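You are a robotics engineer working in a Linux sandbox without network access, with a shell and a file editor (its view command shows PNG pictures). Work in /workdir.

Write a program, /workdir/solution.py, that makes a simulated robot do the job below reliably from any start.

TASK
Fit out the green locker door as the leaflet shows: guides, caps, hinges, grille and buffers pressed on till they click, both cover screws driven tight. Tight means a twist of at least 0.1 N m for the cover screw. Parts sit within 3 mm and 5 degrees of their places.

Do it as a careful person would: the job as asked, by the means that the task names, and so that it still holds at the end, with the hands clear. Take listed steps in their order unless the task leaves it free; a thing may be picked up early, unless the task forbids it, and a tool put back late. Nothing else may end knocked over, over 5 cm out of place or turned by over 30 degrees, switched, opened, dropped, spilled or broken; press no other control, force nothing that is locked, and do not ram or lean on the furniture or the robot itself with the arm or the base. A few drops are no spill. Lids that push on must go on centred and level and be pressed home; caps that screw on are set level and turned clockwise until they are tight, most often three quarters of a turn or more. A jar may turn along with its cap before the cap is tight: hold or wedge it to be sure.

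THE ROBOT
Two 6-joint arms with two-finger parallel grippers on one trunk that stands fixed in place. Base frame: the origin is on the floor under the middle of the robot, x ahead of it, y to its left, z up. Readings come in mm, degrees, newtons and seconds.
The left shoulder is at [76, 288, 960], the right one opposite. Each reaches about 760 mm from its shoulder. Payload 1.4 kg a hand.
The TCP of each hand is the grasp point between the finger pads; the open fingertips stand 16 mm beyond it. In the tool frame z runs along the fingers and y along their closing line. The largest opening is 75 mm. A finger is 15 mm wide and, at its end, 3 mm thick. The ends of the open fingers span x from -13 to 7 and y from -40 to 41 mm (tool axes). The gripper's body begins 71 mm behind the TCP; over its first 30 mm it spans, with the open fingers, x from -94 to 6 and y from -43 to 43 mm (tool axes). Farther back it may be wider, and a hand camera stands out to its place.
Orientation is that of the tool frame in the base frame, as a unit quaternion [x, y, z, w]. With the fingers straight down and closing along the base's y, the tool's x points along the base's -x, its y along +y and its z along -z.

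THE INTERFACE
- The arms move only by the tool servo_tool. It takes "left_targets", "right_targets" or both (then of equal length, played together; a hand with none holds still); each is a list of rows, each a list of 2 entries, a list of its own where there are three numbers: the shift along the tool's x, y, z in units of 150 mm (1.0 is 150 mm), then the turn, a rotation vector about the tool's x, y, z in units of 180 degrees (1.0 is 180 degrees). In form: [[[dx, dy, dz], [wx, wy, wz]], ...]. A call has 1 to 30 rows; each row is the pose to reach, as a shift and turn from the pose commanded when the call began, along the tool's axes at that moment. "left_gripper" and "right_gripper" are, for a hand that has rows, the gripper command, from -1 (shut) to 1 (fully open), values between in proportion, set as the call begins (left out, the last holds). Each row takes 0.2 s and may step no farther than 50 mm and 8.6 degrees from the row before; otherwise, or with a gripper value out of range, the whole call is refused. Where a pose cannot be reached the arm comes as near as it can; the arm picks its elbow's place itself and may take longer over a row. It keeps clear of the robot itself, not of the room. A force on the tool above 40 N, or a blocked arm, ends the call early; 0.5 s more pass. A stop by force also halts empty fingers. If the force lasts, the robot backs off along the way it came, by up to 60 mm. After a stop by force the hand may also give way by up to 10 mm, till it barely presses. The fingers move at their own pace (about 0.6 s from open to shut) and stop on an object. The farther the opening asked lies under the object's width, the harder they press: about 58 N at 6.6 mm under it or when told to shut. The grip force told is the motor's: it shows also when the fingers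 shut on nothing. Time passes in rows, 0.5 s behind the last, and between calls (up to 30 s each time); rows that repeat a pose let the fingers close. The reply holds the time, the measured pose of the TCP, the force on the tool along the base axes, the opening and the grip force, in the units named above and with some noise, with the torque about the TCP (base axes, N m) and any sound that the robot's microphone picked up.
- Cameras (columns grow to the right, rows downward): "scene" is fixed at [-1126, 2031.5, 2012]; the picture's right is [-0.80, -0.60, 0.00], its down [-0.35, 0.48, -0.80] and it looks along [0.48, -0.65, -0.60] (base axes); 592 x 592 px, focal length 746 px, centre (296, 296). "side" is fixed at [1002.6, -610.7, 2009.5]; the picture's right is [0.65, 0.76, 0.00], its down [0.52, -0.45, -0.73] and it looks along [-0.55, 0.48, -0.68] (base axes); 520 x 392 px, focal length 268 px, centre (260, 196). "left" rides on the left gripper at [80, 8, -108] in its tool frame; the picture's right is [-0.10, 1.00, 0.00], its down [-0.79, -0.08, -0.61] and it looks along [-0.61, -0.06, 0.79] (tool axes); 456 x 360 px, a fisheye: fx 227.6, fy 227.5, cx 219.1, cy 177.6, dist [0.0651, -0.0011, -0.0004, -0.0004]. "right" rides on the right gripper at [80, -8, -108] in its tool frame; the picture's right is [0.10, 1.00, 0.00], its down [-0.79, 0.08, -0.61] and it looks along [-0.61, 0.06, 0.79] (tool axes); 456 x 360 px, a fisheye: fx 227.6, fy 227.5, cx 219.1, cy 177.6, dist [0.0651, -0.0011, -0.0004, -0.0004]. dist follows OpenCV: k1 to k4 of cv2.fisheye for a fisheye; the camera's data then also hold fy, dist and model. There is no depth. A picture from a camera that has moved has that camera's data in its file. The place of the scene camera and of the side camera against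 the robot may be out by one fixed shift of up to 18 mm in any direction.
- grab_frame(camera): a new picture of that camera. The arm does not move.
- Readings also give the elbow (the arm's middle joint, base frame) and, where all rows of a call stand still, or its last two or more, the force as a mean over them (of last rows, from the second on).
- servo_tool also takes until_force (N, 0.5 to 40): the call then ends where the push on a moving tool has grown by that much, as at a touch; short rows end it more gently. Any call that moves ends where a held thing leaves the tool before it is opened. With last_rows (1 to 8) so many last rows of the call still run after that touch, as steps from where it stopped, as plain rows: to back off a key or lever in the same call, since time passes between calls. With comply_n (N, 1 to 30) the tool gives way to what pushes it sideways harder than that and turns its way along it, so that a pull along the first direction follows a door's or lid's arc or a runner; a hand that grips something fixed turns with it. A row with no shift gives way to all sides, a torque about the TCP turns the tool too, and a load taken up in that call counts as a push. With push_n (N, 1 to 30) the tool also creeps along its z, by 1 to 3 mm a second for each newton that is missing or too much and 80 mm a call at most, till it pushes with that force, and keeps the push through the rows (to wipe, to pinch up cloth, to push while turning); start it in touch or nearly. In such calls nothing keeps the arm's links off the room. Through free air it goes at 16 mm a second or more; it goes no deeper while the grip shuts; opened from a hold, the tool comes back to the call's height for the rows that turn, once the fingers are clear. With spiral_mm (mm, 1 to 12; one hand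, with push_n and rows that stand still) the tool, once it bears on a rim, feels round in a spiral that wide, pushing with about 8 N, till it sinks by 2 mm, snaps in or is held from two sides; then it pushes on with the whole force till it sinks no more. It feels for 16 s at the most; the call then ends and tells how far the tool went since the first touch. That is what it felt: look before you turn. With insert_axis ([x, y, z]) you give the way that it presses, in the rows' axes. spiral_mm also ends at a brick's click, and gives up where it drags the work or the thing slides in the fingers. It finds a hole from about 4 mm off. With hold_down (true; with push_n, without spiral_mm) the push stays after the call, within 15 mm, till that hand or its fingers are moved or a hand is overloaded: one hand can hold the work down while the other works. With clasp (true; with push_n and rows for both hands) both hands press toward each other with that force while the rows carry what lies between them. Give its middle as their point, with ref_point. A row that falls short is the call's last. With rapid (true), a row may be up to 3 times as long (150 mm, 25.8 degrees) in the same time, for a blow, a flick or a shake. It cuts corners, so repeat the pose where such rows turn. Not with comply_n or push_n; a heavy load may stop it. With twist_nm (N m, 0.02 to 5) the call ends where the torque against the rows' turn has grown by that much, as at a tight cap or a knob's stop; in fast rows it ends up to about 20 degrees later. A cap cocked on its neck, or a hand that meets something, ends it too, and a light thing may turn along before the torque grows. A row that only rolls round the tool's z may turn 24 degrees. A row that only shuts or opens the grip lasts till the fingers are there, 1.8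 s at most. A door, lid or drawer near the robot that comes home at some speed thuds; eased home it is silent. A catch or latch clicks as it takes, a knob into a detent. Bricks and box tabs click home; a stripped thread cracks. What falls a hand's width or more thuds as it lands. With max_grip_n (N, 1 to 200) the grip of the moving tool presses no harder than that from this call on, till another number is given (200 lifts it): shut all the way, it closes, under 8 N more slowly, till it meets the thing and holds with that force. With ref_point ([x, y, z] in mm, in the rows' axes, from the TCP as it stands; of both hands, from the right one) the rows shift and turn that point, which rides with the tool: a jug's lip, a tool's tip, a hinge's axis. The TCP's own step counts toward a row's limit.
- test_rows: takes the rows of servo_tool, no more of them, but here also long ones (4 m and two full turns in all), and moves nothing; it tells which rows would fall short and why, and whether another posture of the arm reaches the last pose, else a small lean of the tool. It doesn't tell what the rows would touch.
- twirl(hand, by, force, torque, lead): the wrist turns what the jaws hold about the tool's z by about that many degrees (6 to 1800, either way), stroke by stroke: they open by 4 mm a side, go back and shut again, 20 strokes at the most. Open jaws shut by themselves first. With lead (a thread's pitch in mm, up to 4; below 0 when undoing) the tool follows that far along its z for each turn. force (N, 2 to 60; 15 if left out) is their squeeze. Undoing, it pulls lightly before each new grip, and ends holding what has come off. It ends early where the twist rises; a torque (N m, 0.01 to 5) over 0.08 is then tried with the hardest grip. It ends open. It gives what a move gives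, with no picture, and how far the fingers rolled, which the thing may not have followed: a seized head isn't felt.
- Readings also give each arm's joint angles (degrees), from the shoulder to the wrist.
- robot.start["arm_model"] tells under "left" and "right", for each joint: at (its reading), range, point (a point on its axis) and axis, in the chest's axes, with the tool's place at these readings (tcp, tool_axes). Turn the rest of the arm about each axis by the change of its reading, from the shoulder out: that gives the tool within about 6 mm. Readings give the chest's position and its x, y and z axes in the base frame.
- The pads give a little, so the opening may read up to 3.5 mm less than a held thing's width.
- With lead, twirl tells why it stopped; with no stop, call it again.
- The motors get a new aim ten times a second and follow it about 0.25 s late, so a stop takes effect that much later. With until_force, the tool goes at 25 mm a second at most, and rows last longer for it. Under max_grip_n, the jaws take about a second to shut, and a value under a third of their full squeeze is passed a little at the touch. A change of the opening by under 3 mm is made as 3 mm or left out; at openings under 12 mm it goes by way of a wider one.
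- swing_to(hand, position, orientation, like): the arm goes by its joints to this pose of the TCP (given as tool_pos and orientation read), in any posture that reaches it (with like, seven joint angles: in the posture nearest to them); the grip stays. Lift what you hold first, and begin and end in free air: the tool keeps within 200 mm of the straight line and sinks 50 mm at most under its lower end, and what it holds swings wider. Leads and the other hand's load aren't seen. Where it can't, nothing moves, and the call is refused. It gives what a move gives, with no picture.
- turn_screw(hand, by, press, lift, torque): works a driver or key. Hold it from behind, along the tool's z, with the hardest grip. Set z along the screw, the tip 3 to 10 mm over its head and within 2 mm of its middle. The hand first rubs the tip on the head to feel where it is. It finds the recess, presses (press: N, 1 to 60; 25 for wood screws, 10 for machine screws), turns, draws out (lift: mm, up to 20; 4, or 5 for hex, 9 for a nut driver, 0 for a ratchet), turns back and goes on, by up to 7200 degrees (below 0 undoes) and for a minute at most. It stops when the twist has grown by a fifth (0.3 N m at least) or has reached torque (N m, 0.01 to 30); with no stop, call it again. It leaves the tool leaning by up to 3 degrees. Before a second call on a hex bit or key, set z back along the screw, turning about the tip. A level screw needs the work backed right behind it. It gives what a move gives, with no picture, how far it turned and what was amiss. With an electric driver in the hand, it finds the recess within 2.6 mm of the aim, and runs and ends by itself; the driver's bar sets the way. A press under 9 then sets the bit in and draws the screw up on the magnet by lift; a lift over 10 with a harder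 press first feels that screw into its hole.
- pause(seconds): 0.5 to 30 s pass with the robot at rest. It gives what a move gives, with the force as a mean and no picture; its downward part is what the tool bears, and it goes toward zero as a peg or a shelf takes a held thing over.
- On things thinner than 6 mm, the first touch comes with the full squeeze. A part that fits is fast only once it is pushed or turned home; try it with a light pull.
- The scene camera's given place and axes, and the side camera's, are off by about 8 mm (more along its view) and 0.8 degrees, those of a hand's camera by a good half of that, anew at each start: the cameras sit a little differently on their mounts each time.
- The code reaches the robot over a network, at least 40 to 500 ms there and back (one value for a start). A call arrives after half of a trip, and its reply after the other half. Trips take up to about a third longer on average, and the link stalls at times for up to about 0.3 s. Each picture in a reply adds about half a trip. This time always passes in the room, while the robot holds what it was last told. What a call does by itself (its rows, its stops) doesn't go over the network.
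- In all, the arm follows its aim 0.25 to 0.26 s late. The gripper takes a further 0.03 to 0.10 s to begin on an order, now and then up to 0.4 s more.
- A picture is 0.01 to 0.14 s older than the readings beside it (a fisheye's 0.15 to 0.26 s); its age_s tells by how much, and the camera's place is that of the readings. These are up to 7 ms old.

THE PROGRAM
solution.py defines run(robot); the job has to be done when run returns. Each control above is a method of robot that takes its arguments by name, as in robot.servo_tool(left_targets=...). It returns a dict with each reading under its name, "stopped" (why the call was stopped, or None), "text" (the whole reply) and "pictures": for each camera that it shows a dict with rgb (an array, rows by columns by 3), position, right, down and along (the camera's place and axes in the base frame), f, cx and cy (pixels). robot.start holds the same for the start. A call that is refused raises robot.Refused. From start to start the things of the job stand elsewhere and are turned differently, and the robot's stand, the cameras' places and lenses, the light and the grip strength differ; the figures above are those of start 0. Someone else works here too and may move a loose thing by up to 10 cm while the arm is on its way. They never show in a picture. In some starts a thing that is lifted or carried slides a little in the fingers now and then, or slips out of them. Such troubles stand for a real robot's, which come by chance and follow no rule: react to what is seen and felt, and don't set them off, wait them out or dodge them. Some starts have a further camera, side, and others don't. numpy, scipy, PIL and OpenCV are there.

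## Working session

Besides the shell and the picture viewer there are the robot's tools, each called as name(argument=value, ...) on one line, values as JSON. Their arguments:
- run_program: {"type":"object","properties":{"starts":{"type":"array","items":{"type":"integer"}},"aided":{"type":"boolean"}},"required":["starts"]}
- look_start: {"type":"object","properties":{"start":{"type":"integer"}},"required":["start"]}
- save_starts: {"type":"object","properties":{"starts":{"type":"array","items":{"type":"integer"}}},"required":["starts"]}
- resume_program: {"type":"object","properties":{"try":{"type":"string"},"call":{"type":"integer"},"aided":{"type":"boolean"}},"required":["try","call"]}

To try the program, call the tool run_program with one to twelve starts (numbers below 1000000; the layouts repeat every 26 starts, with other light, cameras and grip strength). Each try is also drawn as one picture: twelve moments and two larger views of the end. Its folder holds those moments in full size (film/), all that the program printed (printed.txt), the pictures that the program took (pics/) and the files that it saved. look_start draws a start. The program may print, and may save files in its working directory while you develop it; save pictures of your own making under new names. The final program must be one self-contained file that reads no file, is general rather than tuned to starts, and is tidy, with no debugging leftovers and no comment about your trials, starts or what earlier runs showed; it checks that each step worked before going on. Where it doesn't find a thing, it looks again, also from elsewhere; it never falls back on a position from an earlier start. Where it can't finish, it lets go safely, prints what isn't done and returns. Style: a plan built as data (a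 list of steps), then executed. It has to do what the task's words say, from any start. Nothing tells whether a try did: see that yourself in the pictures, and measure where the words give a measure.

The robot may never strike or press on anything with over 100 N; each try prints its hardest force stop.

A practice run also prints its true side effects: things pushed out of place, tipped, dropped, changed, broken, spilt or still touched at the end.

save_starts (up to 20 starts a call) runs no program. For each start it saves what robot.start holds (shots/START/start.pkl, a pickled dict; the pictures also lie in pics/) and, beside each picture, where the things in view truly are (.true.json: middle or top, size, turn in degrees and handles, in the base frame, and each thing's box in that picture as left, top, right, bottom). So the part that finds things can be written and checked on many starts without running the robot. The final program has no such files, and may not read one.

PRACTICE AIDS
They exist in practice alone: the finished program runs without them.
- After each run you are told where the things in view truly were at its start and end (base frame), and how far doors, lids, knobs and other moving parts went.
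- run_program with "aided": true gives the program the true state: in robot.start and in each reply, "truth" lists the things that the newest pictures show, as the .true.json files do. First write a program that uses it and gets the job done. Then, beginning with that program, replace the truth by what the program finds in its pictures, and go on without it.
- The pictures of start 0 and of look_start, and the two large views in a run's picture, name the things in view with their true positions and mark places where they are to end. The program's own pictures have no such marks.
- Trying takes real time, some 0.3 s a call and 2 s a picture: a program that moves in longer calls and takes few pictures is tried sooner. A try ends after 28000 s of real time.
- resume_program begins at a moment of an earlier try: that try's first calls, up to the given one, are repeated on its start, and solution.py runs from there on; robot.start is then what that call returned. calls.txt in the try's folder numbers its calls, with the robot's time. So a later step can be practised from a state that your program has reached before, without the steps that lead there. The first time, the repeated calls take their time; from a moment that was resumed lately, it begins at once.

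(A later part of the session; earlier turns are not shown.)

View /workdir/v/w.png

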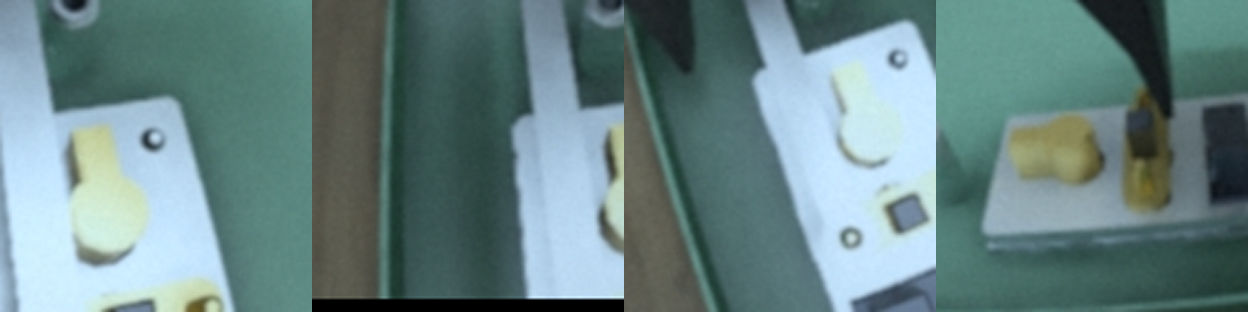

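View /workdir/v/a.png

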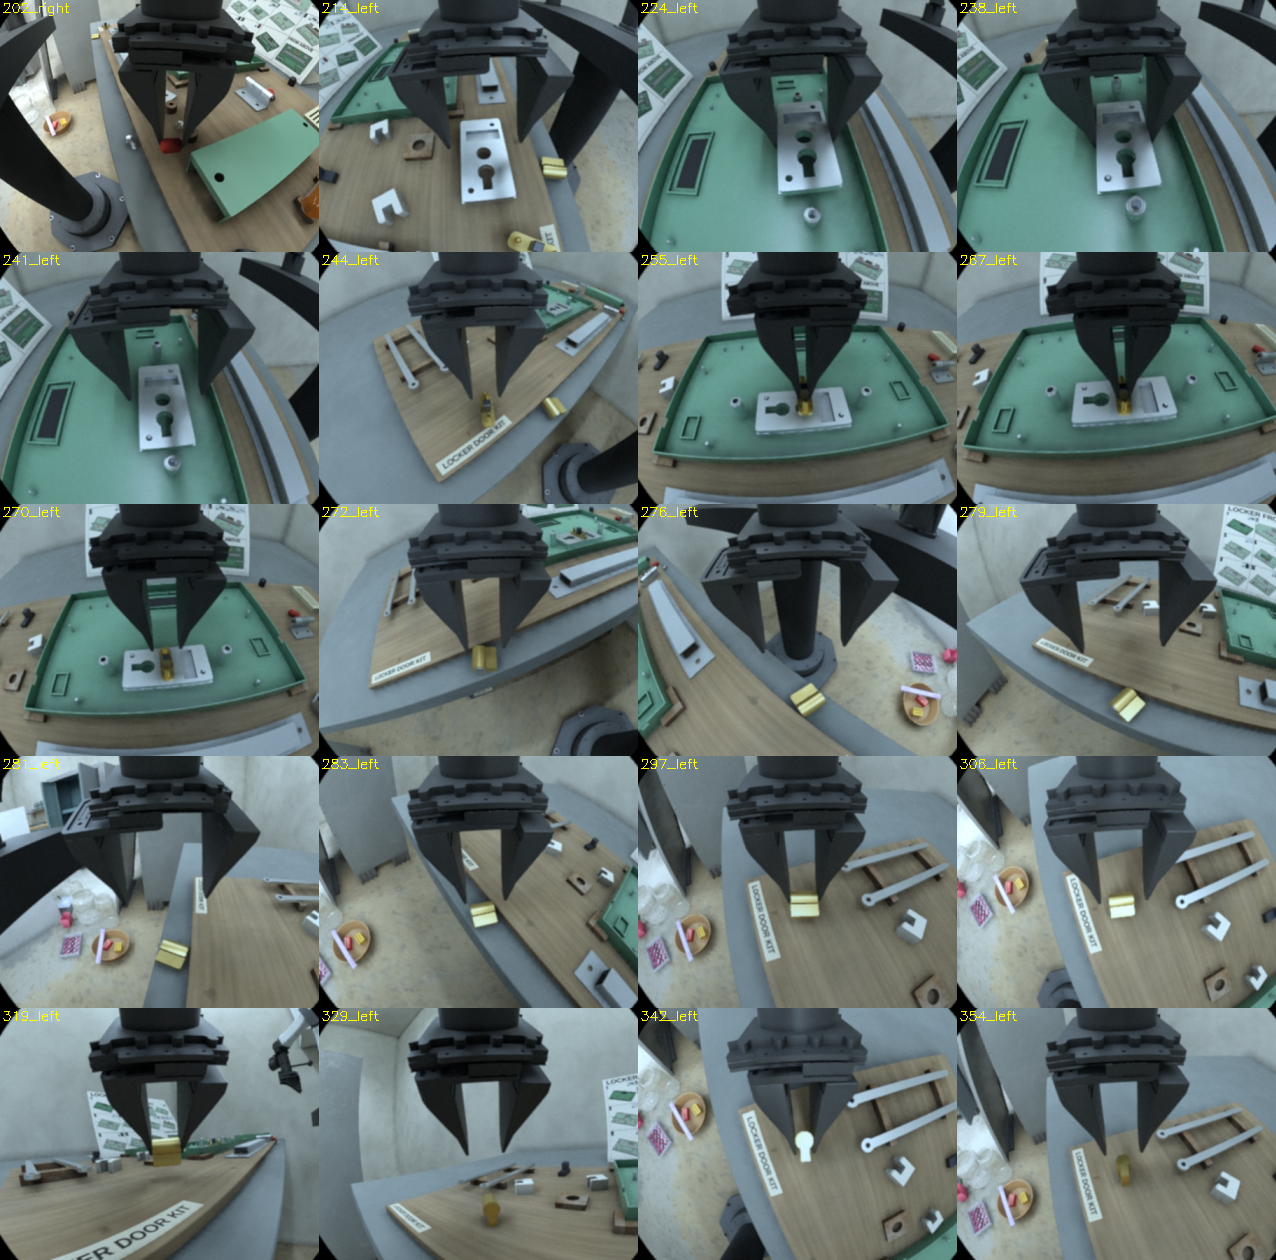

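```bash
cd /workdir; cat src/64_finding.py | sed -n 1,330p
```

```text
# ---------------------------------------------------------------- finding parts

LANDMARKS = [(DOOR, np.eye(4)), (BOARD, np.eye(4))]
FURNITURE = LANDMARKS + [(TABLE_TOP, np.eye(4))]
WORKTOP = (-330, -640), (330, 640)
# A tone is the log of red over green, of blue over green and of brightness.
# Each paint has a mean tone, a spread, and a rate at which it gets warmer in the shade.
PAINTS = {name: np.array(numbers, np.float32) for name, numbers in {
    "wood": (0.15, -0.19, -0.08, 0.03, 0.04, 0.25, 0.05), "brown": (0.19, -0.19, -0.4, 0.055, 0.06, 0.45, 0.05),
    "green": (-0.23, -0.145, -0.05, 0.04, 0.04, 0.4, 0.08), "table": (0.0, 0.0, 0.0, 0.022, 0.028, 0.27, 0.02),
    "pin": (-0.21, -0.11, -0.1, 0.08, 0.06, 0.35, 0.05), "paper": (0.03, -0.05, 0.3, 0.035, 0.045, 0.4, 0.05),
    "steel": (-0.005, 0.025, 0.28, 0.025, 0.035, 0.38, 0.06), "white": (0.025, -0.015, 0.35, 0.02, 0.03, 0.4, 0.12),
    "brass": (0.1, -0.52, -0.1, 0.09, 0.1, 0.42, 0.36), "cream": (0.055, -0.16, 0.22, 0.025, 0.04, 0.42, 0.2),
    "slate": (0.025, 0.02, -0.75, 0.055, 0.07, 0.36, 0.1), "rubber": (0.05, -0.02, -1.2, 0.065, 0.085, 0.38, 0.1),
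    "red": (0.98, -0.1, -0.75, 0.12, 0.07, 0.42, 0.1), "amber": (0.5, -0.72, -0.55, 0.09, 0.2, 0.25, 0.3),
    "black": (0.07, -0.12, -0.7, 0.08, 0.14, 0.5, 0.05), "shade": (0.06, -0.08, -0.55, 0.08, 0.1, 0.55, 0.05),
    "print": (-0.02, -0.05, 0.0, 0.09, 0.07, 0.45, 0.0), "hand": (0.03, -0.04, -1.0, 0.06, 0.07, 0.35, 0.0),
    "void": (0.0, 0.0, 0.0, 0.1, 0.1, 0.6, 0.0)}.items()}
SURE, ANYTHING, SLACK, ROUGH = 2.0, 1.5, 0.9, 0.05
LIKE_THE_DOOR = {"green": 1.2, "steel": 0.35}
LOGS = np.log(np.arange(256, dtype=np.float32) + 12)


class Ground(Relief):
    """What loose parts can lie on: the furniture and the parts that are fitted."""

    def __init__(self, fitted=()):
        super().__init__(FURNITURE + list(fitted), *WORKTOP, TABLE - 1)
        self.plateaus = copy.copy(self)
        self.plateaus.heights = cv2.morphologyEx(np.maximum(self.heights, TABLE), cv2.MORPH_OPEN, np.ones((25, 25)))

    def level(self, spots):
        """The height around these spots, but for pins, rims and walls."""
        return self.plateaus.at(spots)

    def laid(self, kind, pose, spot):
        """The pose shifted so that the part lies with its centre over the spot."""
        pose = shifted(pose, (spot - carry(pose, kind.centre)) * (1, 1, 0))
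        return shifted(pose, -Z * self.clearance(carry(pose, kind.filling)))

    def rested(self, kind, pose):
        """The pose to which a part would sink and tip."""
        leans = np.mgrid[-4:5, -4:5, 0:1].reshape(3, -1).T
        centre = carry(pose, kind.centre)
        for step, rounds in ((0.9, 6), (0.2, 1)):
            turns = rots(leans * step)
            for _ in range(rounds):
                sinks = self.clearance((carry(pose, kind.filling) - centre) @ turns.swapaxes(1, 2) + centre)
                lean = leans[np.argmax(sinks - 1e-4 * np.abs(leans).sum(1))]
                pose = nudged(pose, np.r_[0, 0, 0, lean * step], centre)
                if np.abs(lean).max() < 4:
                    break
        return self.laid(kind, pose, centre)


GROUND = Ground()


def likelihood(tones, paint):
    """The log of how likely these tones are for a paint."""
    red, blue, light = np.moveaxis(tones - paint[..., :3], -1, 0)
    red_spread, blue_spread, light_spread, warming = np.moveaxis(paint[..., 3:], -1, 0)
    grain = np.clip(1 - 0.9 * light, 0.85, 2.2)
    hue = ((red + 0.4 * warming * light) / red_spread) ** 2 + ((blue - warming * light) / blue_spread) ** 2
    return (-3.5 * np.log1p((hue / grain ** 2 + (light / light_spread) ** 2) / 4)
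            - np.log(red_spread * blue_spread * light_spread * grain))


def widened(mask, size):
    return cv2.dilate(mask.astype(np.uint8), np.ones((size, size))) > 0


class Evidence:
    """What a view says about things that lie there besides the known bodies."""

    def __init__(self, view, bodies, ground=GROUND):
        self.view, self.bodies, self.ground = view, list(bodies), ground
        logs = cv2.LUT(view.rgb, LOGS)
        self.tones = np.dstack([logs[..., 0] - logs[..., 1], logs[..., 2] - logs[..., 1], logs.mean(-1)])
        self.known, self.heights, self.trust = np.zeros((3, *view.blind.shape), np.float32)
        drawing = view.draw(self.bodies, None, 1, 1)
        paints = np.array(drawing.paints)
        tops = [drawing.inner((paints == name)[drawing.label]) & ~view.blind for name in ("wood", "green", "table")]
        tinted = np.concatenate([self.tones[top] - PAINTS[name][:3] for top, name in zip(tops, ("wood", "green"))])
        if len(tinted) > 2000:
            view.arm.cast = np.median(tinted, 0)
        self.tones -= view.arm.cast
        self.expect(drawing, np.ones(view.blind.shape, bool))
        for top, name, level, tight in zip(tops, ("wood", "green", "table"), (0, FLOOR, TABLE),
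                                           ((0.03, 0.035, 0.08), (0.03, 0.03, 0.08), (0.02, 0.025, 0.045))):
            flat = top & (np.abs(self.heights - level) < 0.1) & (self.trust == 1)
            bare = self.open_ground(flat) if name == "table" else flat
            lighter = (self.tones - self.smooth(bare, PAINTS[name][:3], PAINTS[name][3:6]))[flat]
            shaded = np.maximum(self.known[flat] - np.where(lighter[:, 2] > 0, 2.5, 1), ANYTHING)
            self.known[flat] = np.maximum(likelihood(lighter, np.r_[0, 0, 0, tight, 0]), shaded)

    def expect(self, drawing, mask):
        """Take what a drawing shows at these pixels as known."""
        area, label = drawing.area, drawing.inner(drawing.label)
        names, paint = np.unique(drawing.paints, return_inverse=True)
        known, square = np.full(label.shape, ANYTHING, np.float32), np.ones((3, 3))
        for index in np.unique(paint[label]):
            mine = widened(paint[label] == index, 3)
            known[mine] = np.maximum(known[mine], likelihood(self.tones[area][mine], PAINTS[names[index]]))
        edges = cv2.morphologyEx(drawing.group[label].astype(np.float32), cv2.MORPH_GRADIENT, square) > 0
        trust = np.where(edges, 0.5, 1) * ~self.view.blind[area] * (label > 0) * np.where(names == "print", 0.3, 1)[paint[label]]
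        heights = self.view.camera[2, 3] + drawing.inner(np.tensordot(self.view.camera[2, :3], drawing.rays, 1) / drawing.nearness)
        for old, new in ((self.known, known), (self.trust, trust), (self.heights, heights)):
            old[area][mask] = new[mask]

    def add(self, body):
        drawing = self.view.draw([body] + self.bodies, self.view.window(*body, 3), 1, 1)
        mine = widened(drawing.inner(drawing.owner[drawing.label] == 0), 3)
        self.expect(drawing, mine)
        self.trust[drawing.area][mine] *= 0.3
        self.bodies.append(body)

    def open_ground(self, flat):
        """The wide stretches of a flat top that no sharp edge fences off."""
        slope = np.hypot(*np.gradient(cv2.GaussianBlur(self.tones[..., 2], (0, 0), 1.2)))
        calm = cv2.erode((flat & (slope < 0.02)).astype(np.uint8), np.ones((3, 3)))
        _, patch, sizes, _ = cv2.connectedComponentsWithStats(calm, connectivity=4)
        return (calm > 0) & (sizes[patch, cv2.CC_STAT_AREA] > 0.3 * sizes[1:, cv2.CC_STAT_AREA].max(initial=0))

    def smooth(self, flat, mean, spread):
        """The tone of a flat top around each pixel, with its soft shadows but without what lies on it."""
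        tones, flat = self.tones[1::4, 1::4], flat[1::4, 1::4]
        local = np.broadcast_to(mean, tones.shape)
        for width, share in ((10, 1), (5, 0.6), (2.5, 0.4), (1.5, 0.25)):
            weight = flat * np.exp(-0.5 * (((tones - local) / (spread * (1, 1, share))) ** 2).sum(-1))
            sums = cv2.GaussianBlur(np.dstack([(tones - local) * weight[..., None], weight]).astype(np.float32), (0, 0), width)
            local = local + sums[..., :3] / (sums[..., 3:] + 0.03)
        return cv2.resize(local, self.tones.shape[1::-1])

    def odds(self, paint, top):
        """For each pixel, the odds that this paint shows there on something no higher than the top."""
        odds = np.clip(likelihood(self.tones, PAINTS[paint]) - self.known, -SURE, SURE) * self.trust
        odds[(odds < 0) & (self.heights > top + 8)] *= 0.3
        return odds

    def traces(self, paint):
        """For each pixel, the sharp edge that no known body explains, at twice its angle, and the odds for a paint."""
        light = self.tones[..., 2]
        down, across = np.gradient(cv2.GaussianBlur(light, (0, 0), 1.1) - cv2.GaussianBlur(light, (0, 0), 3))
        edge = (down - 1j * across) ** 2 / (down ** 2 + across ** 2 + 0.008 ** 2) * ~widened(self.trust < 1, 3)
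        unlike = np.clip(likelihood(self.tones, PAINTS[paint]) - ANYTHING, -SURE, 0) * self.trust
        return np.dstack([edge.real, edge.imag, unlike + np.maximum(self.odds(paint, np.inf), 0)]).astype(np.float32)

    def wary(self):
        """The same, but the table is not taken for bare around unexplained corners: steel may be just as grey."""
        edges = self.traces("steel")[..., :2]
        strength = np.linalg.norm(edges, axis=-1, keepdims=True)
        near = cv2.GaussianBlur(np.dstack([edges, strength]) * strength ** 2, (0, 0), 4)
        corners = near[..., 2] - np.linalg.norm(near[..., :2], axis=-1)
        self.known -= 2 * SURE * np.clip(12 * corners - 0.3, 0, 1) * (self.heights < TABLE + 0.1)
        return self

    def colours(self, body, paint):
        """How much better the colours are explained with this body, the pixels that it takes, and how dark its holes are."""
        drawing = self.view.draw([body] + self.bodies, self.view.window(*body, 5), 1, 1)
        label = drawing.inner(drawing.label)
        mine = drawing.owner[label] == 0
        tones, trust, known = (values[drawing.area] for values in (self.tones, self.trust, self.known))
        paints = np.array([PAINTS[name] for name in drawing.paints])[label[mine]]
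        inside = np.tanh((likelihood(tones[mine], paints) - known[mine]) / (2 * SURE))
        ring = widened(mine, 9) & ~widened(mine, 3)
        around = np.tanh((likelihood(tones[ring], PAINTS[paint]) - known[ring]) / (2 * SURE))
        pits = mine & (np.array(drawing.paints) == "black")[label] & (trust > 0)
        rims = mine & widened(pits, 5) & ~pits
        depth = np.tanh((tones[rims, 2].mean() - tones[pits, 2].mean() - 0.17) / 0.15) if rims.any() else 0
        gain = inside @ trust[mine] - np.maximum(around - 0.2, 0) @ trust[ring]
        return gain, trust[mine].sum(), depth * min(pits.sum(), 40) ** 0.5

    def edges(self, body):
        """How much better the edges are explained with this body, and the tiles that its edges cross."""
        window = self.view.window(*body, 2)
        drawing, empty = self.view.draw([body] + self.bodies, window), self.view.draw(self.bodies, window)
        crossed = drawing.by_tile(sum(drawing.inner(border) for border in drawing.borders([0])))
        chosen = np.nonzero((crossed > 0) & (drawing.by_tile(self.view.blind[drawing.area]) < 0.5))
        if not len(chosen[0]):
            return 0.0, 0
        image = cv2.LUT(self.view.rgb, 60 * LOGS)
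        return (empty.misfit(image, chosen) - drawing.misfit(image, chosen)).sum(), len(chosen[0])


def paint_plans(evidence, paints, grid):
    """For each paint, how well the views agree on it just above each cell of the ground."""
    best = -np.inf
    for height in (4, 14):
        level, total = np.dstack([grid[..., :2], evidence[0].ground.level(grid) + height]), 0
        for each in evidence:
            layers = [~each.view.blind * np.float32(1)] + [each.odds(paint, height) for paint in paints]
            total += each.view.plan(np.dstack(layers), level)
        best = np.maximum(best, total[..., 1:] / (total[..., :1] + 4))
    return dict(zip(paints, np.moveaxis(np.maximum(best, -0.2), -1, 0)))


def likely_spots(kind, plan, grid, count):
    """The peaks of a paint's plan, at the size of this kind of part."""
    plan, spots = cv2.GaussianBlur(plan, (0, 0), np.clip(kind.girth / 4, 2.5, 10) / (grid[1, 0, 0] - grid[0, 0, 0])), []
    while len(spots) < count and plan.max() > 0.02:
        spots.append(grid[np.unravel_index(plan.argmax(), plan.shape)])
        plan[np.linalg.norm(grid - spots[-1], axis=-1) < np.clip(kind.model.radius * 0.9, 18, 45)] = 0
    return spots


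def best_views(evidence, points, count):
    """The views that show the points largest, from different sides if they can."""
    middle, chosen = points.mean(0), []
    worth = {each: each.view.sees(points).mean() / np.linalg.norm(each.view.camera[:3, 3] - middle) ** 2 for each in evidence}
    while len(chosen) < count and max(worth.values(), default=0) > 0:
        chosen.append(max(worth, key=worth.get))
        for each in worth:
            apart = angle_between(each.view.camera[:3, 3] - middle, chosen[-1].view.camera[:3, 3] - middle)
            worth[each] *= (each is not chosen[-1]) * min(1, 0.4 + apart / 40)
    return chosen


def outlines(kind, evidence, poses, spot, reach):
    """For each pose, the shift within reach at which the part's outline best covers its paint, and how well."""
    cell, level = kind.cell, evidence[0].ground.level(spot)
    half, slide = int((kind.model.radius * 1.15 + 25) / cell), int(reach / cell)
    grid = level_grid(spot - (half + slide) * cell, spot + (half + slide + 0.5) * cell, cell, level)
    plans = np.dstack([each.view.plan(each.odds(kind.paint, level), grid) for each in evidence])
    plans = np.maximum(plans, plans / 2).astype(np.float32)
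    middle = grid[half:, half:][:2 * slide + 2, :2 * slide + 2]
    worth = np.array([SURE * each.view.plan(each.trust, middle).mean() + 0.1 for each in evidence])
    eyes = np.array([each.view.camera[:3, 3] for each in evidence], np.float32)[:, None]
    found = []
    for pose in poses:
        points = carry(pose, kind.filling).astype(np.float32)
        stretch = (eyes[..., 2:] - level) / np.maximum(eyes[..., 2:] - points[:, 2:], 20)
        cast = eyes[..., :2] + (points[:, :2] - eyes[..., :2]) * stretch
        cells = np.clip((cast - spot[:2]) / cell + half + 0.5, 0, 2 * half).astype(int)
        low, high = cells.min((0, 1)), cells.max((0, 1)) + 1
        outline = np.zeros((*(high - low), len(eyes)), np.float32)
        outline[cells[..., 0] - low[0], cells[..., 1] - low[1], np.arange(len(eyes))[:, None]] = 1
        scores = cv2.matchTemplate(plans[low[0]:high[0] + 2 * slide, low[1]:high[1] + 2 * slide], outline, cv2.TM_CCORR)
        shift = (np.array(np.unravel_index(scores.argmax(), scores.shape)) - slide) * cell
        found.append((scores.max(), shifted(pose, (*shift, 0)), scores.max() / (outline.sum((0, 1)) @ worth)))
    return sorted(found, key=first, reverse=True)


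def rough_poses(kind, evidence, spot, count):
    """The most promising poses of a part near a spot."""
    radius, ground = kind.model.radius, evidence[0].ground
    step, rests = np.degrees(2.6 * kind.cell / radius), kind.rests[:1 if kind.big else None]
    poses = [ground.laid(kind, pose, spot) for rest, _ in rests for pose in kind.headings(rest, step * 1.5)]
    found = outlines(kind, evidence, poses, spot, max(14, radius * 0.9))
    log("      rough", kind.name, spot, "%.2f" % found[0][2])  #DBG
    if found[0][2] < ROUGH:
        return []
    spot = carry(found[0][1], kind.centre) * (1, 1, 0)
    poses = [pose for rest, _ in kind.rests for pose in kind.headings(rest, step)]
    if radius > 40:
        axis, in_line = np.argmax(kind.model.high - kind.model.low), np.cos(np.radians(2 * step))
        poses = [pose for pose in poses if any(abs(pose[:3, axis] @ other[:3, axis]) > in_line for _, other, _ in found[:6])]
    around = np.array([X, Y, -X, -Y])
    heights = ground.level(spot + around * radius * 0.8)
    slope = (heights > heights.min() + 4) @ around
    if slope.any() and kind.tumbles:
        leans = (20, 40) if radius < 30 else (np.degrees(6 / radius), np.degrees(13 / radius))
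        poses += [frame(turn=np.cross(unit(slope), Z) * lean) @ pose for lean in leans for pose in poses]
    chosen = []
    for _, pose, _ in outlines(kind, evidence, [ground.laid(kind, pose, spot) for pose in poses], spot, 10):
        if len(chosen) < count and all(np.linalg.norm(kind.apart(pose, other)[3:]) > 35 for other in chosen):
            chosen.append(pose)
    return chosen


def tumbled_poses(kind, evidence, spot, count):
    """Poses around a spot, however tilted, in which the long edges of a part lie best on edges in the views."""
    random, traces = np.random.default_rng(0), [each.traces(kind.paint) for each in evidence]
    edges = np.concatenate([solid.edges for solid in kind.model.solids]) - kind.centre
    lengths = np.linalg.norm(edges[:, 1] - edges[:, 0], axis=1)
    edges, lengths = (values[lengths > kind.model.radius / 4] for values in (edges, lengths))
    inside = random.choice(kind.filling, 24) - kind.centre
    points = np.r_[inside, np.linspace(edges[:, 0], edges[:, 1], 7).reshape(-1, 3)].astype(np.float32)

    def scores(poses, fields):
        total = 0
        for each, field in zip(evidence, fields):
            before_eye = (inverse(each.view.camera) @ poses).astype(np.float32)
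            pixels = each.view.lens.project(carry(before_eye, points)).astype(np.float32)
            lines = pixels[:, len(inside):].reshape(len(poses), 7, -1, 2)
            ways = np.diff(lines, axis=1) @ (1, 1j)
            middles = (lines[:, 1:] + lines[:, :-1]).reshape(len(poses), -1, 2) / 2
            seen = (cv2.remap(field, middles, None, cv2.INTER_LINEAR) @ (1, 1j, 0)).reshape(ways.shape)
            total += (seen * np.exp(-2j * np.angle(ways))).real.mean(1) @ lengths / lengths.sum()
            total += 0.1 * cv2.remap(field, pixels[:, :len(inside)], None, cv2.INTER_LINEAR)[..., 2].mean(1)
        return total

    def shaken(poses, shifts, turns):
        poses = poses.copy()
        poses[:, :3, :3] = rots(random.normal(0, turns, (len(poses), 3))) @ poses[:, :3, :3]
        poses[:, :3, 3] += random.normal(0, shifts, (len(poses), 3))
        return poses

    rests = [pose @ frame(kind.centre) for rest, steadiness in kind.rests if steadiness > 10 for pose in kind.headings(rest, 3)]
    poses = []
    for blur in (6, 4, 2.5, 1.5):
        fields = [cv2.GaussianBlur(each, (0, 0), blur) * np.float32([blur / 2, blur / 2, 1]) for each in traces]
        for _ in range(30 * (blur == 6)):
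            some = shaken(frame(spot) @ random.choice(rests, 2000), (50, 50, 0), (7, 7, 2))
            some[:, 2, 3] -= evidence[0].ground.clearance(carry(some, points)) + random.uniform(-4, 8, len(some))
            poses += list(some[np.argsort(-scores(some, fields))[:5]])
        poses = np.array(poses)
        for size in blur * np.array([1.5, 1, 1, 0.6, 0.6, 0.4]):
            some = shaken(np.repeat(poses, 16, 0), 0.8 * size, size * 50 / kind.model.radius)
            some[:, :3, :3] = some[:, :3, :3] @ rots(np.outer(random.normal(0, size, len(some)), Y))
            some[::16] = poses
            worth = scores(some, fields).reshape(-1, 16)
            poses = some[16 * np.arange(len(poses)) + worth.argmax(1)][np.argsort(-worth.max(1))]
        poses = poses[:len(poses) * 2 // 3]
    chosen = []
    for pose in poses @ frame(-kind.centre):
        if len(chosen) < count and not any(within(kind.apart(pose, other), 8, 10) for other in chosen):
            chosen.append(pose)
    return chosen


def judged(kind, pose, evidence):
    """The part at this pose, with how much of the views it explains and how well."""
    colours, pixels, holes = np.sum([each.colours((kind.model, pose), kind.paint) for each in evidence], 0)
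    edges, tiles = np.sum([each.edges((kind.model, pose)) for each in evidence], 0)
    sharpness, on_door = edges / (tiles + 2), (np.abs(carry(pose, kind.centre)) < DOOR.high + 10)[:2].all()
    tint = 2 * colours / (pixels + 20) + SLACK + on_door * LIKE_THE_DOOR.get(kind.paint, 0)
    if on_door and kind.paint == "green":
```

```bash
cd /workdir; sed -n 330,420p src/64_finding.py; grep -n "twins" src/*.py; sed -n 1,135p src/74_handling.py
```

```text
    if on_door and kind.paint == "green":
        colours, sharpness = max(colours, 0), 1.4 * sharpness
    part = Part(kind, pose, colours / 30 + edges + holes, min(tint, sharpness), sharpness)
    part.info = "%d/%.2f/%.2f" % (part.score, tint - SLACK, sharpness)  #DBG
    return part


def refined(kind, pose, evidence, scales, level=False, freedom=1.0):
    """The part near this pose that fits the views; a level one only slides and turns about the upright."""
    turn = min(12, 300 / kind.model.radius)
    prior = np.array([6, 6, 4, turn, turn, turn]) * freedom * ((1, 1, 0.1 / freedom, 0.01, 0.01, 1) if level else 1)
    others = {each.view: each.bodies for each in evidence}
    part = judged(kind, fit_body(kind.model, pose, list(others), others.get, prior, scales), evidence)
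    part.level = level
    return part


def settled(part, evidence):
    """The part in the nearest pose in which it would lie still, if the views allow that."""
    other = part
    for _ in range(2):
        other = refined(part.kind, evidence[0].ground.rested(part.kind, other.pose), evidence, (1,), True)
    return other if other.score > 0.87 * part.score else part


def ranked(parts):
    return sorted(parts, key=lambda part: -part.score)


def find_near(kind, evidence, spot):
    """The best account of a part of this kind near the spot, or None."""
    radius = kind.model.radius
    around = np.array([X, Y, -X, -Y, 0 * Z]) * min(radius, 80) * 0.6
    evidence = best_views(evidence, spot + around + evidence[0].ground.level(spot) * Z, 4)
    return best_account(kind, evidence, rough_poses(kind, evidence, spot, 6 if radius < 45 else 3)) if evidence else None


def find_fallen(lost, evidence):
    """The best account of a part where it was lost, or, unless it is small, however it lies around there. Or None."""
    kind, evidence = lost.kind, best_views(evidence, lost.centre + np.array([X, Y, -X, -Y]) * lost.kind.model.radius / 2, 5)
    if not evidence:
        return None
    stayed = refined(kind, lost.pose, evidence, (4, 2, 2, 1, 1))
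    if kind.model.radius < 30:
        return stayed
    ground, random = evidence[0].ground, np.random.default_rng(len(evidence))
    poses = [stayed.pose] + tumbled_poses(kind, evidence, lost.centre, 6)
    parts = ranked(refined(kind, pose, evidence, (2, 2, 1)) for pose in poses + [ground.rested(kind, pose) for pose in poses])
    parts = [part for part in parts if np.mean(ground.clearance(carry(part.pose, kind.filling)[:, None]) < -5) < 0.15] or parts
    for k, rank in enumerate((0, 1, 0, 2) * 6):
        if parts[0].sharpness < 0.9:
            near = parts.pop(rank % len(parts))
            pose = nudged(near.pose @ frame(turn=random.normal(0, 5) * Y), random.normal(0, 3, 6), near.centre)
            other = refined(kind, ground.rested(kind, pose) if k % 8 < 4 else pose, evidence, (2, 2, 1, 1))
            parts = ranked(parts + ranked([near, other])[:1])
    return best_account(kind, evidence, [part.pose for part in parts[:2]])


def best_account(kind, evidence, poses):
    """The part that fits the views best near one of these poses or their twins, or None."""
    parts = ranked(refined(kind, pose, evidence, (2, 2, 1)) for pose in poses)
    if not parts or parts[0].merit < 0.3:
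        return None
    parts = ranked(refined(kind, part.pose, evidence, (2, 1, 1)) for part in parts[:2])
    still = settled(parts[0], evidence)
    best = ranked([parts[0], still])[0]
    parts = ranked([best] + [refined(kind, pose, evidence, (2, 1, 1)) for pose in kind.twins(best.pose)])
    parts.insert(0, still if parts[0] is best else settled(parts[0], evidence))
    log("   ", kind.name, parts[0].centre.round(), parts[0].level, *["%s t%d" % (p.info, angle_between(p.pose[:3, 2], Z)) for p in parts])  #DBG
    return parts[0]


def overlap(a, b):
    """The share of the smaller of two parts that lies within the other."""
    small, large = sorted((a, b), key=lambda part: part.kind.model.radius)
    return np.mean(large.kind.model.distance(carry(inverse(large.pose) @ small.pose, small.kind.filling[::5])) < 1)


def find_leaflet(evidence):
    """The leaflet: roughly from what hides the table, then from its white margin."""
    kind, grid = KINDS["leaflet"], level_grid((BOARD.high[0] + 24, -600), (330, 600), 6, TABLE)
    plan = sum(each.view.plan(np.clip(7.5 - each.known, -SURE, SURE) * each.trust, grid) for each in evidence)
    plan /= sum(each.view.plan(each.trust, grid) for each in evidence) + 1
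    pose = best_rectangle(plan, grid, (0, -215), (120, 215), range(-20, 21, 2))[1]
    views = [each.view for each in best_views(evidence, carry(pose, kind.filling[::50]), 6)]
    slope = unit((145, 0, 261))
    edge = np.array([4 * Z + y * Y for y in range(-200, 201, 25)]
                    + [4 * Z + up * slope + side * 210 * Y for side in BOTH for up in range(10, 130, 15)])
    inward = np.where(edge[:, 2:] > 4, -np.sign(edge[:, 1:2]) * Y, slope)
    for reach, cell, inset in ((10, 8, 7), (4, 2.5, 4)):
        steps = np.mgrid[-reach:reach + 1, -reach:reach + 1, -5:6].reshape(3, -1).T * (cell, cell, cell / 7)
src/25_kinds.py:64:    def twins(self, pose):
src/64_finding.py:389:    """The part that fits the views best near one of these poses or their twins, or None."""
src/64_finding.py:396:    parts = ranked([best] + [refined(kind, pose, evidence, (2, 1, 1)) for pose in kind.twins(best.pose)])
src/74_handling.py:45:        twins = [refined(part.kind, pose, evidence, (2, 1, 1), False, 0.3)
src/74_handling.py:46:                 for pose in part.kind.twins(seen.pose) if not part.seen_close]
src/74_handling.py:48:                     and all(twin.score < 1.05 * seen.score for twin in twins))
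src/74_handling.py:49:        log("  recheck", part.sure, seen.info, part.kind.apart(seen.pose, part.pose), *[twin.info for twin in twins])  #DBG
src/76_fitting.py:213:        starts = [shifted(seat, 4 * Z), released, *kind.twins(released)[:not clicked]]


# ---------------------------------------------------------------- handling parts

HOVER = 28.0
STUCK = 10.5
SLIDE = np.diag([5, 0.8, 5, 3, 15, 3.0]) ** 2


def upward(tool):
    """The way up that keeps the pads in their planes."""
    return unit(Z - tool[:3, 1] * tool[2, 1])


def squeezed(kind, pose, width):
    """The pose of a part in the tool's frame once the pads, this far apart, have squared it."""
    lines = [(angle_between(line, Y), line, carry(pose @ turn, centre))
             for centre, axis, across, *_ in kind.pinches if abs(across - width) < 2
             for turn in kind.symmetry for line in np.outer(BOTH, (pose @ turn)[:3, :3] @ axis)]
    angle, line, centre = min(lines, key=first, default=(90, None, None))
    return nudged(pose, np.r_[0, -centre[1], 0, rotvec(turn_onto(line, Y))], centre) if angle < 50 else pose


class Handler(Bench):
    """Takes parts up, carries them and lays them down."""

    attempt, shaken = None, False

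    def vantage(self, arm, room, part, tool):
        """A pose over the tool's from which the camera has a clear view of a part, and not too flat a one."""
        heights = HOVER + np.array([0, 15, 35, 60])
        poses = np.array([shifted(tool, height * upward(tool)) for height in heights])
        points = carry(part.pose, part.kind.skin[::4])[:, None]
        rays = (poses @ arm.mount)[:, None, None, :3, 3] - points
        clear = (room.exact.clearance(points + rays * np.linspace(0.02, 1, 50)[:, None]) > -1).mean(1)
        steep = np.minimum(unit(rays)[..., 2].mean((1, 2)) / 0.4, 1)
        return poses[np.argmax(clear * steep - heights / 300 - (arm.reach(poses)[1] < 0.5))]

    def recheck(self, arm, part):
        """Look at a part from where the hand is, and make sure that it lies as it was thought to.

        A look along a long part tells little about its place in that direction."""
        evidence = [self.evidence(self.look(arm), part)]
        seen = refined(part.kind, part.pose, evidence, (2, 2, 1, 1), part.level, 0.3)
        twins = [refined(part.kind, pose, evidence, (2, 1, 1), False, 0.3)
                 for pose in part.kind.twins(seen.pose) if not part.seen_close]
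        part.sure = (seen.sharpness > 0.5 and within(part.kind.apart(seen.pose, part.pose), 4, 8)
                     and all(twin.score < 1.05 * seen.score for twin in twins))
        log("  recheck", part.sure, seen.info, part.kind.apart(seen.pose, part.pose), *[twin.info for twin in twins])  #DBG
        show(self, evidence[0].view, seen, "re")  #DBG
        if not part.sure:
            raise Mishap(f"the {part.kind.name} does not lie as it did")
        along = part.pose[:3, 1] * bool(len(part.kind.eyes))
        part.pose = shifted(seen.pose, 0.75 * along * (along @ (part.centre - seen.centre)))

    def take(self, arm, part, tool, width, hold=None):
        """Come down on a part, shut the fingers on it and lift it. Without a planned hold, any width will do."""
        room, grip, up = Room(self.bodies(part)), inverse(part.pose) @ tool, upward(tool)
        opening, self.attempt = width + 6 if hold is None else room.opening(tool, width), tool
        self.travel(arm, self.vantage(arm, room, part, tool), opening)
        self.recheck(arm, part)
        tool = part.pose @ grip
        arm.glide(shifted(tool, 7 * up), 40)
        if arm.ease_to(tool, up=up) > 3:
            raise Mishap(f"the hand touched something above the {part.kind.name}")
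        if arm.force[2] > TOUCH or room.for_tips(tool, width, reliefs=[room.exact])[0] < 1.5:
            arm.push(1.5, 4)
        part.sure = False
        arm.wait(4, opening=0)
        if arm.gap < 2.5:
            self.withdraw(arm, opening)
            raise Mishap(f"the fingers missed the {part.kind.name}")
        miss, axes = inverse(tool) @ arm.pose, arm.pose[:3, :3]
        doubt = np.diag([0, 0, 0, 1.5, 3, 1.5]) ** 2
        doubt[:3, :3] = axes.T @ np.diag([1.3, 1.3, 0.6]) ** 2 @ axes * np.outer((1, 0.4, 1), (1, 0.4, 1))
        grip = grip @ frame(miss[:3, 3] * (1, 0, 1), rotvec(miss) * Y)
        arm.load = Load(part, inverse(grip), doubt, arm.gap + part.kind.give, hold)
        if hold is None or abs(arm.load.width - width) > 2:
            arm.load.pose, arm.load.doubt, arm.load.hold = squeezed(part.kind, arm.load.pose, arm.load.width), 6 * doubt, None
        part.fitted, part.host, arm.clicked = False, None, False
        with contextlib.suppress(Mishap):
            arm.glide(shifted(arm.pose, HOVER * Z), 40, still=0)
            part.sure = arm.force[2] > -STUCK
        if not part.sure:
            self.shaken = True
            self.withdraw(arm, opening)
            raise Mishap(f"the {part.kind.name} did not come up with the hand")
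        self.attempt = None

    def shove(self, arm, part, tool, stroke, wipes):
        """Come down beside a part and push it along, or wipe over it where there is no room beside it."""
        self.attempt, before = tool, part.centre
        self.travel(arm, self.vantage(arm, Room(self.bodies(part)), part, tool), 0)
        self.recheck(arm, part)
        tool, part.sure = shifted(tool, (part.centre - before) * (1, 1, 0)), False
        arm.glide(shifted(tool, 7 * Z), 40)
        arm.ease_to(tool)
        if wipes:
            arm.push(2, 5)
            arm.wipe(shifted(arm.pose, stroke))
        else:
            arm.glide(shifted(arm.pose, stroke), 20)
        part.pose = shifted(part.pose, stroke - 5 * unit(stroke))
        arm.rise(HOVER * Z - 4 * unit(stroke))

    def withdraw(self, arm, opening):
        arm.load = None
        arm.wait(3, opening=opening)
        arm.rise(HOVER * upward(arm.pose))

    def release(self, arm):
        arm.load.part.pose, arm.load.part.fitted = arm.pose @ arm.load.pose, arm.clicked
        self.withdraw(arm, Room(self.bodies()).opening(arm.pose, arm.load.width))

    def find_load(self, view):
        """Find how the part sits in the fingers; it may have slid. False if the picture does not show that."""
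        load, evidence = view.arm.load, self.evidence(view)
        kind, guess = load.part.kind, view.pose @ load.pose
        spread = lever(carry(guess, kind.model.middle) - carry(view.pose, 7 * Z), view.pose[:3, :3])

        def fitted(pose, doubt, scales):
            pose = fit_body(kind.model, pose, [view], lambda _: evidence.bodies, spread @ doubt @ spread.T, scales)
            return judged(kind, pose, [evidence])

        steady, slid = fitted(guess, load.doubt, (2, 2, 1, 1)), fitted(guess, SLIDE, (8, 4, 4, 2, 2, 1, 1))
        if kind.faint:
            swung = [nudged(guess, np.r_[0, 0, 0, swing * view.pose[:3, 1]], carry(guess, kind.pinches[0].centre))
                     for swing in (-36, -18, 18, 36)]
            slid = ranked([slid] + [fitted(pose, SLIDE / 4, (2, 2, 1, 1)) for pose in swung])[0]
        plainer = slid.score > steady.score and slid.sharpness > steady.sharpness + 0.4
        best = slid if plainer or slid.score > 1.15 * steady.score + (2 if kind.faint else 3) else steady
        log("  inhand", best is slid, steady.info, offset(steady.pose, guess), slid.info, offset(slid.pose, guess))  #DBG
        show(self, view, best, "in")  #DBG
        if best.sharpness > 0.3:
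            load.pose = inverse(view.pose) @ best.pose
```

```bash
cd /workdir; grep -n "def find\b" -A42 src/70_survey.py; grep -n "def search" -A40 src/70_survey.py; grep -n "class Part" -A32 src/60_bench.py; grep -n "class View" -A50 src/60_bench.py; cat dev/rv.py; cat dev/dbg.py | head -70
```

```text
161:    def find(self, evidence, names, *area, **options):
162-        """Add the named parts that the evidence shows to the known ones, with a close look at the doubtful ones."""
163-        looked, found = [], []
164-
165-        def closer(spot):
166-            views = [each.view for each in evidence
167-                     if np.linalg.norm(each.view.camera[:3, 3] - spot) < 190 and each.view.sees(spot[None])[0]]
168-            known = len(views)
169-            if all(np.linalg.norm(spot - other) > 25 for other in looked):
170-                looked.append(spot)
171-                for _ in range(max(1, 2 - known)):
172-                    views += self.look_at(spot, views)
173-            return [self.evidence(view).wary() for view in views[known:]]
174-
175-        for part in find_parts(evidence, names, closer, *area, **options):
176-            self.parts.append(part)
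177-            found.append(part)
178-        return found
179-
180-    def look_at(self, spot, earlier, nearest=0):
181-        """A view of a spot, as close and steep as can be, and from another side than the earlier views."""
182-        room, offers = Room(self.bodies()), []
183-        turns = np.array([frame(turn=leaning(heading, lean)) for heading in range(-150, 151, 15) for lean in range(-24, 50, 8)])
184-        tools = np.concatenate([frame(spot) @ turns @ frame(-point) for point in IN_SIGHT if point[2] >= nearest])
185-        for arm in self.arms:
186-            eyes = (tools @ arm.mount)[:, :3, 3] - spot
187-            worth = np.sqrt(np.maximum(unit(eyes)[:, 2], 0)) / np.linalg.norm(eyes, axis=1) * (1.0 if arm.parked else 1.2)
188-            for view in earlier:
189-                worth *= np.minimum(1, 0.3 + np.linalg.norm(eyes + spot - view.camera[:3, 3], axis=1) / 160)
190-            worth *= (reach_cost(arm, tools) < 0.5) & (self.headroom(arm, room, tools, WIDEST) > 20)
191-            offers.append((worth.max(), arm, tools[worth.argmax()]))
192-        worth, arm, tool = max(offers, key=first)
193-        if worth <= 0:
194-            return []
195-        self.travel(arm, tool, WIDEST)
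196-        return [self.look(arm)]
197-
198-    def sweeps(self, spot):
199-        """Ever wider looks for a thing that was last at this spot, if anywhere: new views, the area that they cover,
200-        and how plainly the thing has to show."""
201-        if spot is not None:
202-            spot, views = np.r_[np.clip(spot[:2], *WORKTOP), FLOOR], []
203-            for _ in range(3):
234:    def search(self, name, lost=None):
235-        """Find a loose part anew, first around the place where it was lost."""
236-        others, evidence = [part for part in self.parts if part is not lost], []
237-        self.parts, self.ground = list(others), Ground(part.body for part in others if part.fitted)
238-        self.berth = max(0, 0.8 * KINDS[name].girth + 0.2 * KINDS[name].model.radius - 10)
239-        try:
240-            for views, low, high, plain in self.sweeps(lost and lost.centre):
241-                views = [each.view for each in evidence[-12:]] + views
242-                if evidence:
243-                    self.take_stock(views, low, high)
244-                evidence = [self.evidence(view).wary() for view in views]
245-                keep(self, name, lost, [each.view for each in evidence], low, high, plain)  #DBG
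246-                fallen = lost and find_fallen(lost, evidence)
247-                found = [fallen] if fallen and fallen.plainness > plain - 0.15 else []
248-                log("  fallen", fallen and (fallen.centre.round(), fallen.info, round(fallen.plainness, 2)))  #DBG
249-                if evidence and not (found and fallen.kind.big and fallen.plainness > 1.1):
250-                    found = self.find(evidence, [name], low, high, plain=plain) or found
251-                if found:
252-                    self.parts, found[0].seen_close = others + found, True
253-                    return found[0]
254-        finally:
255-            self.berth = 0
256-        raise Trouble(f"a {name} is nowhere to be seen")
9:class Part:
10-    kind: Kind
11-    pose: np.ndarray
12-    score: float = 0.0
13-    merit: float = 0.0
14-    sharpness: float = 0.0
15-    level: bool = False
16-    sure: bool = True
17-    seen_close: bool = False
18-    fitted: bool = False
19-    step: "Step | None" = None
20-    seat: np.ndarray | None = None
21-    host: "Part | None" = None
22-
23-    @property
24-    def body(self):
25-        return self.kind.model, self.pose
26-
27-    @property
28-    def centre(self):
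29-        return carry(self.pose, self.kind.centre)
30-
31-    @property
32-    def plainness(self):
33-        """Its merit, less where that rests on few pixels."""
34-        return self.merit * np.sqrt(np.clip(self.score / 35, 0, 1))
35-
36-
37-class View:
38-    """A picture from a hand, with the pose and the opening of that hand."""
39-
40-    def __init__(self, arm, picture):
41-        self.arm, self.lens, self.pose, self.gap = arm, arm.lens, arm.pose, arm.gap
37:class View:
38-    """A picture from a hand, with the pose and the opening of that hand."""
39-
40-    def __init__(self, arm, picture):
41-        self.arm, self.lens, self.pose, self.gap = arm, arm.lens, arm.pose, arm.gap
42-        self.joints, self.slack = arm.joints, arm.slack
43-        self.rgb = np.asarray(picture["rgb"], np.uint8)
44-
45-    def image(self, scale):
46-        if scale == 1:
47-            return self.rgb
48-        return cv2.resize(self.rgb.astype(np.float32), None, fx=1 / scale, fy=1 / scale, interpolation=cv2.INTER_AREA)
49-
50-    @property
51-    def camera(self):
52-        return self.pose @ self.arm.mount
53-
54-    @functools.cached_property
55-    def blind(self):
56-        """Where the hand, or the edge of the lens, hides the room."""
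57-        hidden = self.draw([], None, 1, 1).label[RIM:-RIM, RIM:-RIM] > 0
58-        hidden[CLEAR_OF_HAND[1][1] - 20:] = True
59-        hidden |= self.lens.table(1, 1)[2, RIM:-RIM, RIM:-RIM] < np.cos(np.radians(60))
60-        return cv2.dilate(hidden.astype(np.uint8), np.ones((7, 7))) > 0
61-
62-    def sees(self, points):
63-        u, v = np.clip(self.project(points), 0, self.lens.size - 1).astype(int).T
64-        return ~self.blind[v, u] & (np.minimum(np.minimum(u, v), self.lens.size[0] - 1 - u) > 0)
65-
66-    def project(self, points):
67-        return self.lens.project(carry(inverse(self.camera), points))
68-
69-    def plan(self, values, grid):
70-        """Values of the pixels, summed into the cells of a grid in the room."""
71-        pixels = self.project(grid).astype(np.float32)
72-        (a, b), (c, d) = np.moveaxis(np.gradient(pixels, axis=(0, 1)), -1, 1)
73-        return (cv2.remap(values, pixels, None, cv2.INTER_LINEAR).T * np.abs(a * d - b * c).T).T
74-
75-    def draw(self, bodies, window, scale=1, fine=2):
76-        """A drawing of these bodies, and after them the hand."""
77-        eye = inverse(self.camera)
78-        bodies = bodies + gripper_bodies(self.arm.hand, self.pose, self.gap)
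79-        return Drawing(self.lens, [(model, eye @ pose) for model, pose in bodies], window, scale, fine)
80-
81-    def window(self, model, pose, margin=8):
82-        pixels = self.project(carry(pose, model.outline))
83-        return pixels.min(0) - margin, pixels.max(0) + margin
84-
85-
86-def fit_mount(arm, views):
87-    """Find how the camera sits on its hand, from the fingers in its pictures."""
"""rebuild views of a run from its pictures"""
import sys,pickle,glob,json,cv2,numpy as np,lib,dbg,re,copy
from lib import *
from mont import mont
from shape import overlay
def views_of(run,state,lo,hi,gap=75):
    d=glob.glob('/workdir/runs/'+run)[0]
    f,k,n=pickle.load(open(d+'/state%02d.pkl'%state,'rb'))
    calls=[int(l.split()[0]) for l in open(d+'/calls.txt') if 'grab_frame' in l]
    pics=sorted((p for p in glob.glob(d+'/pics/*.png') if not p.split('/')[-1].startswith('000')),key=lambda p:int(p.split('/')[-1].split('_')[0]))
    st=json.load(open(d+'/pics/000_left.json'));V=[]
    for c,p in zip(calls,pics[-len(calls):]):
        if not lo<=c<=hi: continue
        arm=f.arms['right' in p];pic=json.load(open(p[:-4]+'.json'));pic['rgb']=cv2.imread(p)[...,::-1].copy()
        s=1 if arm.hand=='left' else -1
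        tool=camera_pose(pic)@inverse(arm.mount);j=solve(arm.hand,tool)[0]
        v=View(arm,pic);v.gap=gap;v.pose=arm.predict(j,0)[0]
        fit_view(v,LANDMARKS,f.bodies(),np.diag([8,8,8,2,2,2.])**2,(8,8,4,4,2,2,1,1));v.call=c;V.append(v)
    return f,V
def pic(v,bodies=(),text='',spot=None,h=55):
    eye=inverse(v.camera);c=v.project(spot)
    im=overlay(v.lens,v.rgb.astype(np.float32),[(m,eye@T) for m,T in bodies],(np.clip(c,h,[456-h,360-h])-h,np.clip(c,h,[456-h,360-h])+h),3,[0],gamma=.9).copy()
    cv2.putText(im,text,(2,14),0,.5,(0,255,255),1);return im
if __name__=='__main__':
    f,V=views_of(sys.argv[1],int(sys.argv[2]),int(sys.argv[3]),int(sys.argv[4]))
    import copyreg;copyreg.pickle(lib.Kind,lambda k:(dbg.kind_named,(k.name,)))
    for a in f.arms: a.lens.tables={}
    pickle.dump((f,V),open(sys.argv[5],'wb'));print(len(V),[v.call for v in V])
import numpy as np,time
np.set_printoptions(precision=1,suppress=True,linewidth=200)
LOG=None;T0=time.time()
SKIP=('left_','right_','chest','head','time_s','left joints','right joints')
def log(*a,**k):
    global LOG
    if LOG is None: LOG=open('trace.txt','w')
    print(*a,file=LOG,flush=True,**k)
def extra(r): return ' | '.join(l for l in r['text'].split('\n') if l and not l.startswith(SKIP+('stop',)))
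def trace(arm,rows,options):
    r=arm.reply;h=arm.hand
    log('%6.1f'%r['time_s'],h[0],len(rows),{k.split('_',1)[1] if k.startswith(h) else k:np.round(v,2).tolist() for k,v in options.items() if k!='insert_axis'},arm.pose[:3,3],'F',arm.force,'Mz',r[h+'_ft_torque'][2],'gap',arm.gap,r[h+'_grip_force'],(r['stopped'] or '')[:110],extra(r))
N=[0]
def show(bench,view,part,tag):
    import cv2,lib,os
    from shape import overlay
    os.makedirs('o',exist_ok=True);N[0]+=1
    eye=lib.inverse(view.camera);c=view.project(part.centre);h=max(28,min(150,part.kind.model.radius*1.3*228/np.linalg.norm(view.camera[:3,3]-part.centre)))
    B=[part.body]+lib.FURNITURE+lib.gripper_bodies(view.arm.hand,view.pose,view.gap)+[p.body for p in bench.parts if p.fitted and p.kind is not part.kind]
    im=overlay(view.lens,view.image(1).astype(np.float32),[(m,eye@T) for m,T in B],(c-h,c+h),max(1,int(round(130/h))),[0,1],gamma=.9)
    cv2.putText(im,'%d %s'%(N[0],tag),(2,12),0,.45,(0,255,255),1)
    cv2.imwrite('o/%03d%s.png'%(N[0],tag),im);log('   pic',N[0],'call',getattr(bench.robot,'n',0))
def describe(R,hold,tool):
    if hold is None: return ''
    G=len(R.grips.poses);g=hold%G;W=R.grips.ways[g//72]
    return '%s p%d pad%d pitch%d sl%d'%('lr'[hold//G],[p is W[0] for p in R.kind.pinches].index(True),list(W[0].pads).index(W[2]),np.degrees(np.arctan2(-tool[2,0],-tool[2,2])),np.degrees(np.arcsin(tool[2,1])))
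CAP=[4600]
class Overtime(Exception): pass
class Counted:
    def __init__(s,robot,n=0): s.r=robot;s.n=n;s.start=robot.start;s.Refused=robot.Refused;s.truth={}
    def __getattr__(s,k):
        f=getattr(s.r,k)
        def g(**kw):
            r=f(**kw);s.n+=1
            if r.get('time_s',0)>CAP[0]: CAP[0]+=200;raise Overtime()
            return r
        return g
def kind_named(n):
    import lib;return lib.KINDS[n]
def save(f,name,k):
    import pickle,copyreg,lib
    copyreg.pickle(lib.Kind,lambda k:(kind_named,(k.name,)))
    R=f.robot;T=[a.lens.tables for a in f.arms];f.robot=None
    for a in f.arms: a.robot=None;a.lens.tables={}
    pickle.dump((f,k,R.n),open(name,'wb'));f.robot=R
    for a,t in zip(f.arms,T): a.robot=R;a.lens.tables=t
def dev_run(robot,steps=None,resume=None,goon=True,patch=None):
    import lib,pickle,traceback
    if resume:
        f,k0,n=pickle.load(open(resume,'rb'));f.robot=R=Counted(robot,n)
        for a in f.arms: a.robot=R;a.read(robot.start)
        if patch: k0=patch(f) or k0
    else:
        R=Counted(robot);f=lib.Fitter(R);k0=0;f.survey()
        log('# surveyed',len(f.parts),'real %.0f cpu %.0f'%(time.time()-T0,time.process_time()),hwm())
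    bad=[]
    for k,st in enumerate(lib.PLAN):
        if k<k0 or (steps is not None and k not in steps): continue
        STEP[0]=k;save(f,'state%02d.pkl'%k,k);log('# %d %s %s call %d real %.0f cpu %.0f'%(k,st.action,st.name,R.n,time.time()-T0,time.process_time()),hwm())
        try: f.persist(getattr(f,st.action),st)
        except Exception as e:
            log('# FAILED',traceback.format_exc() if not isinstance(e,lib.Trouble) else e);bad.append('%d %s'%(k,e))
            try: f.finish()
            except Exception: log(traceback.format_exc())
            if not goon or len(bad)>3 or isinstance(e,Overtime): break
    f.finish();save(f,'state99.pkl',99);log('# end real %.0f cpu %.0f'%(time.time()-T0,time.process_time()),hwm());print('failed:',bad)
K=[0]
def keep(f,*what):
    import pickle,copyreg,lib
```

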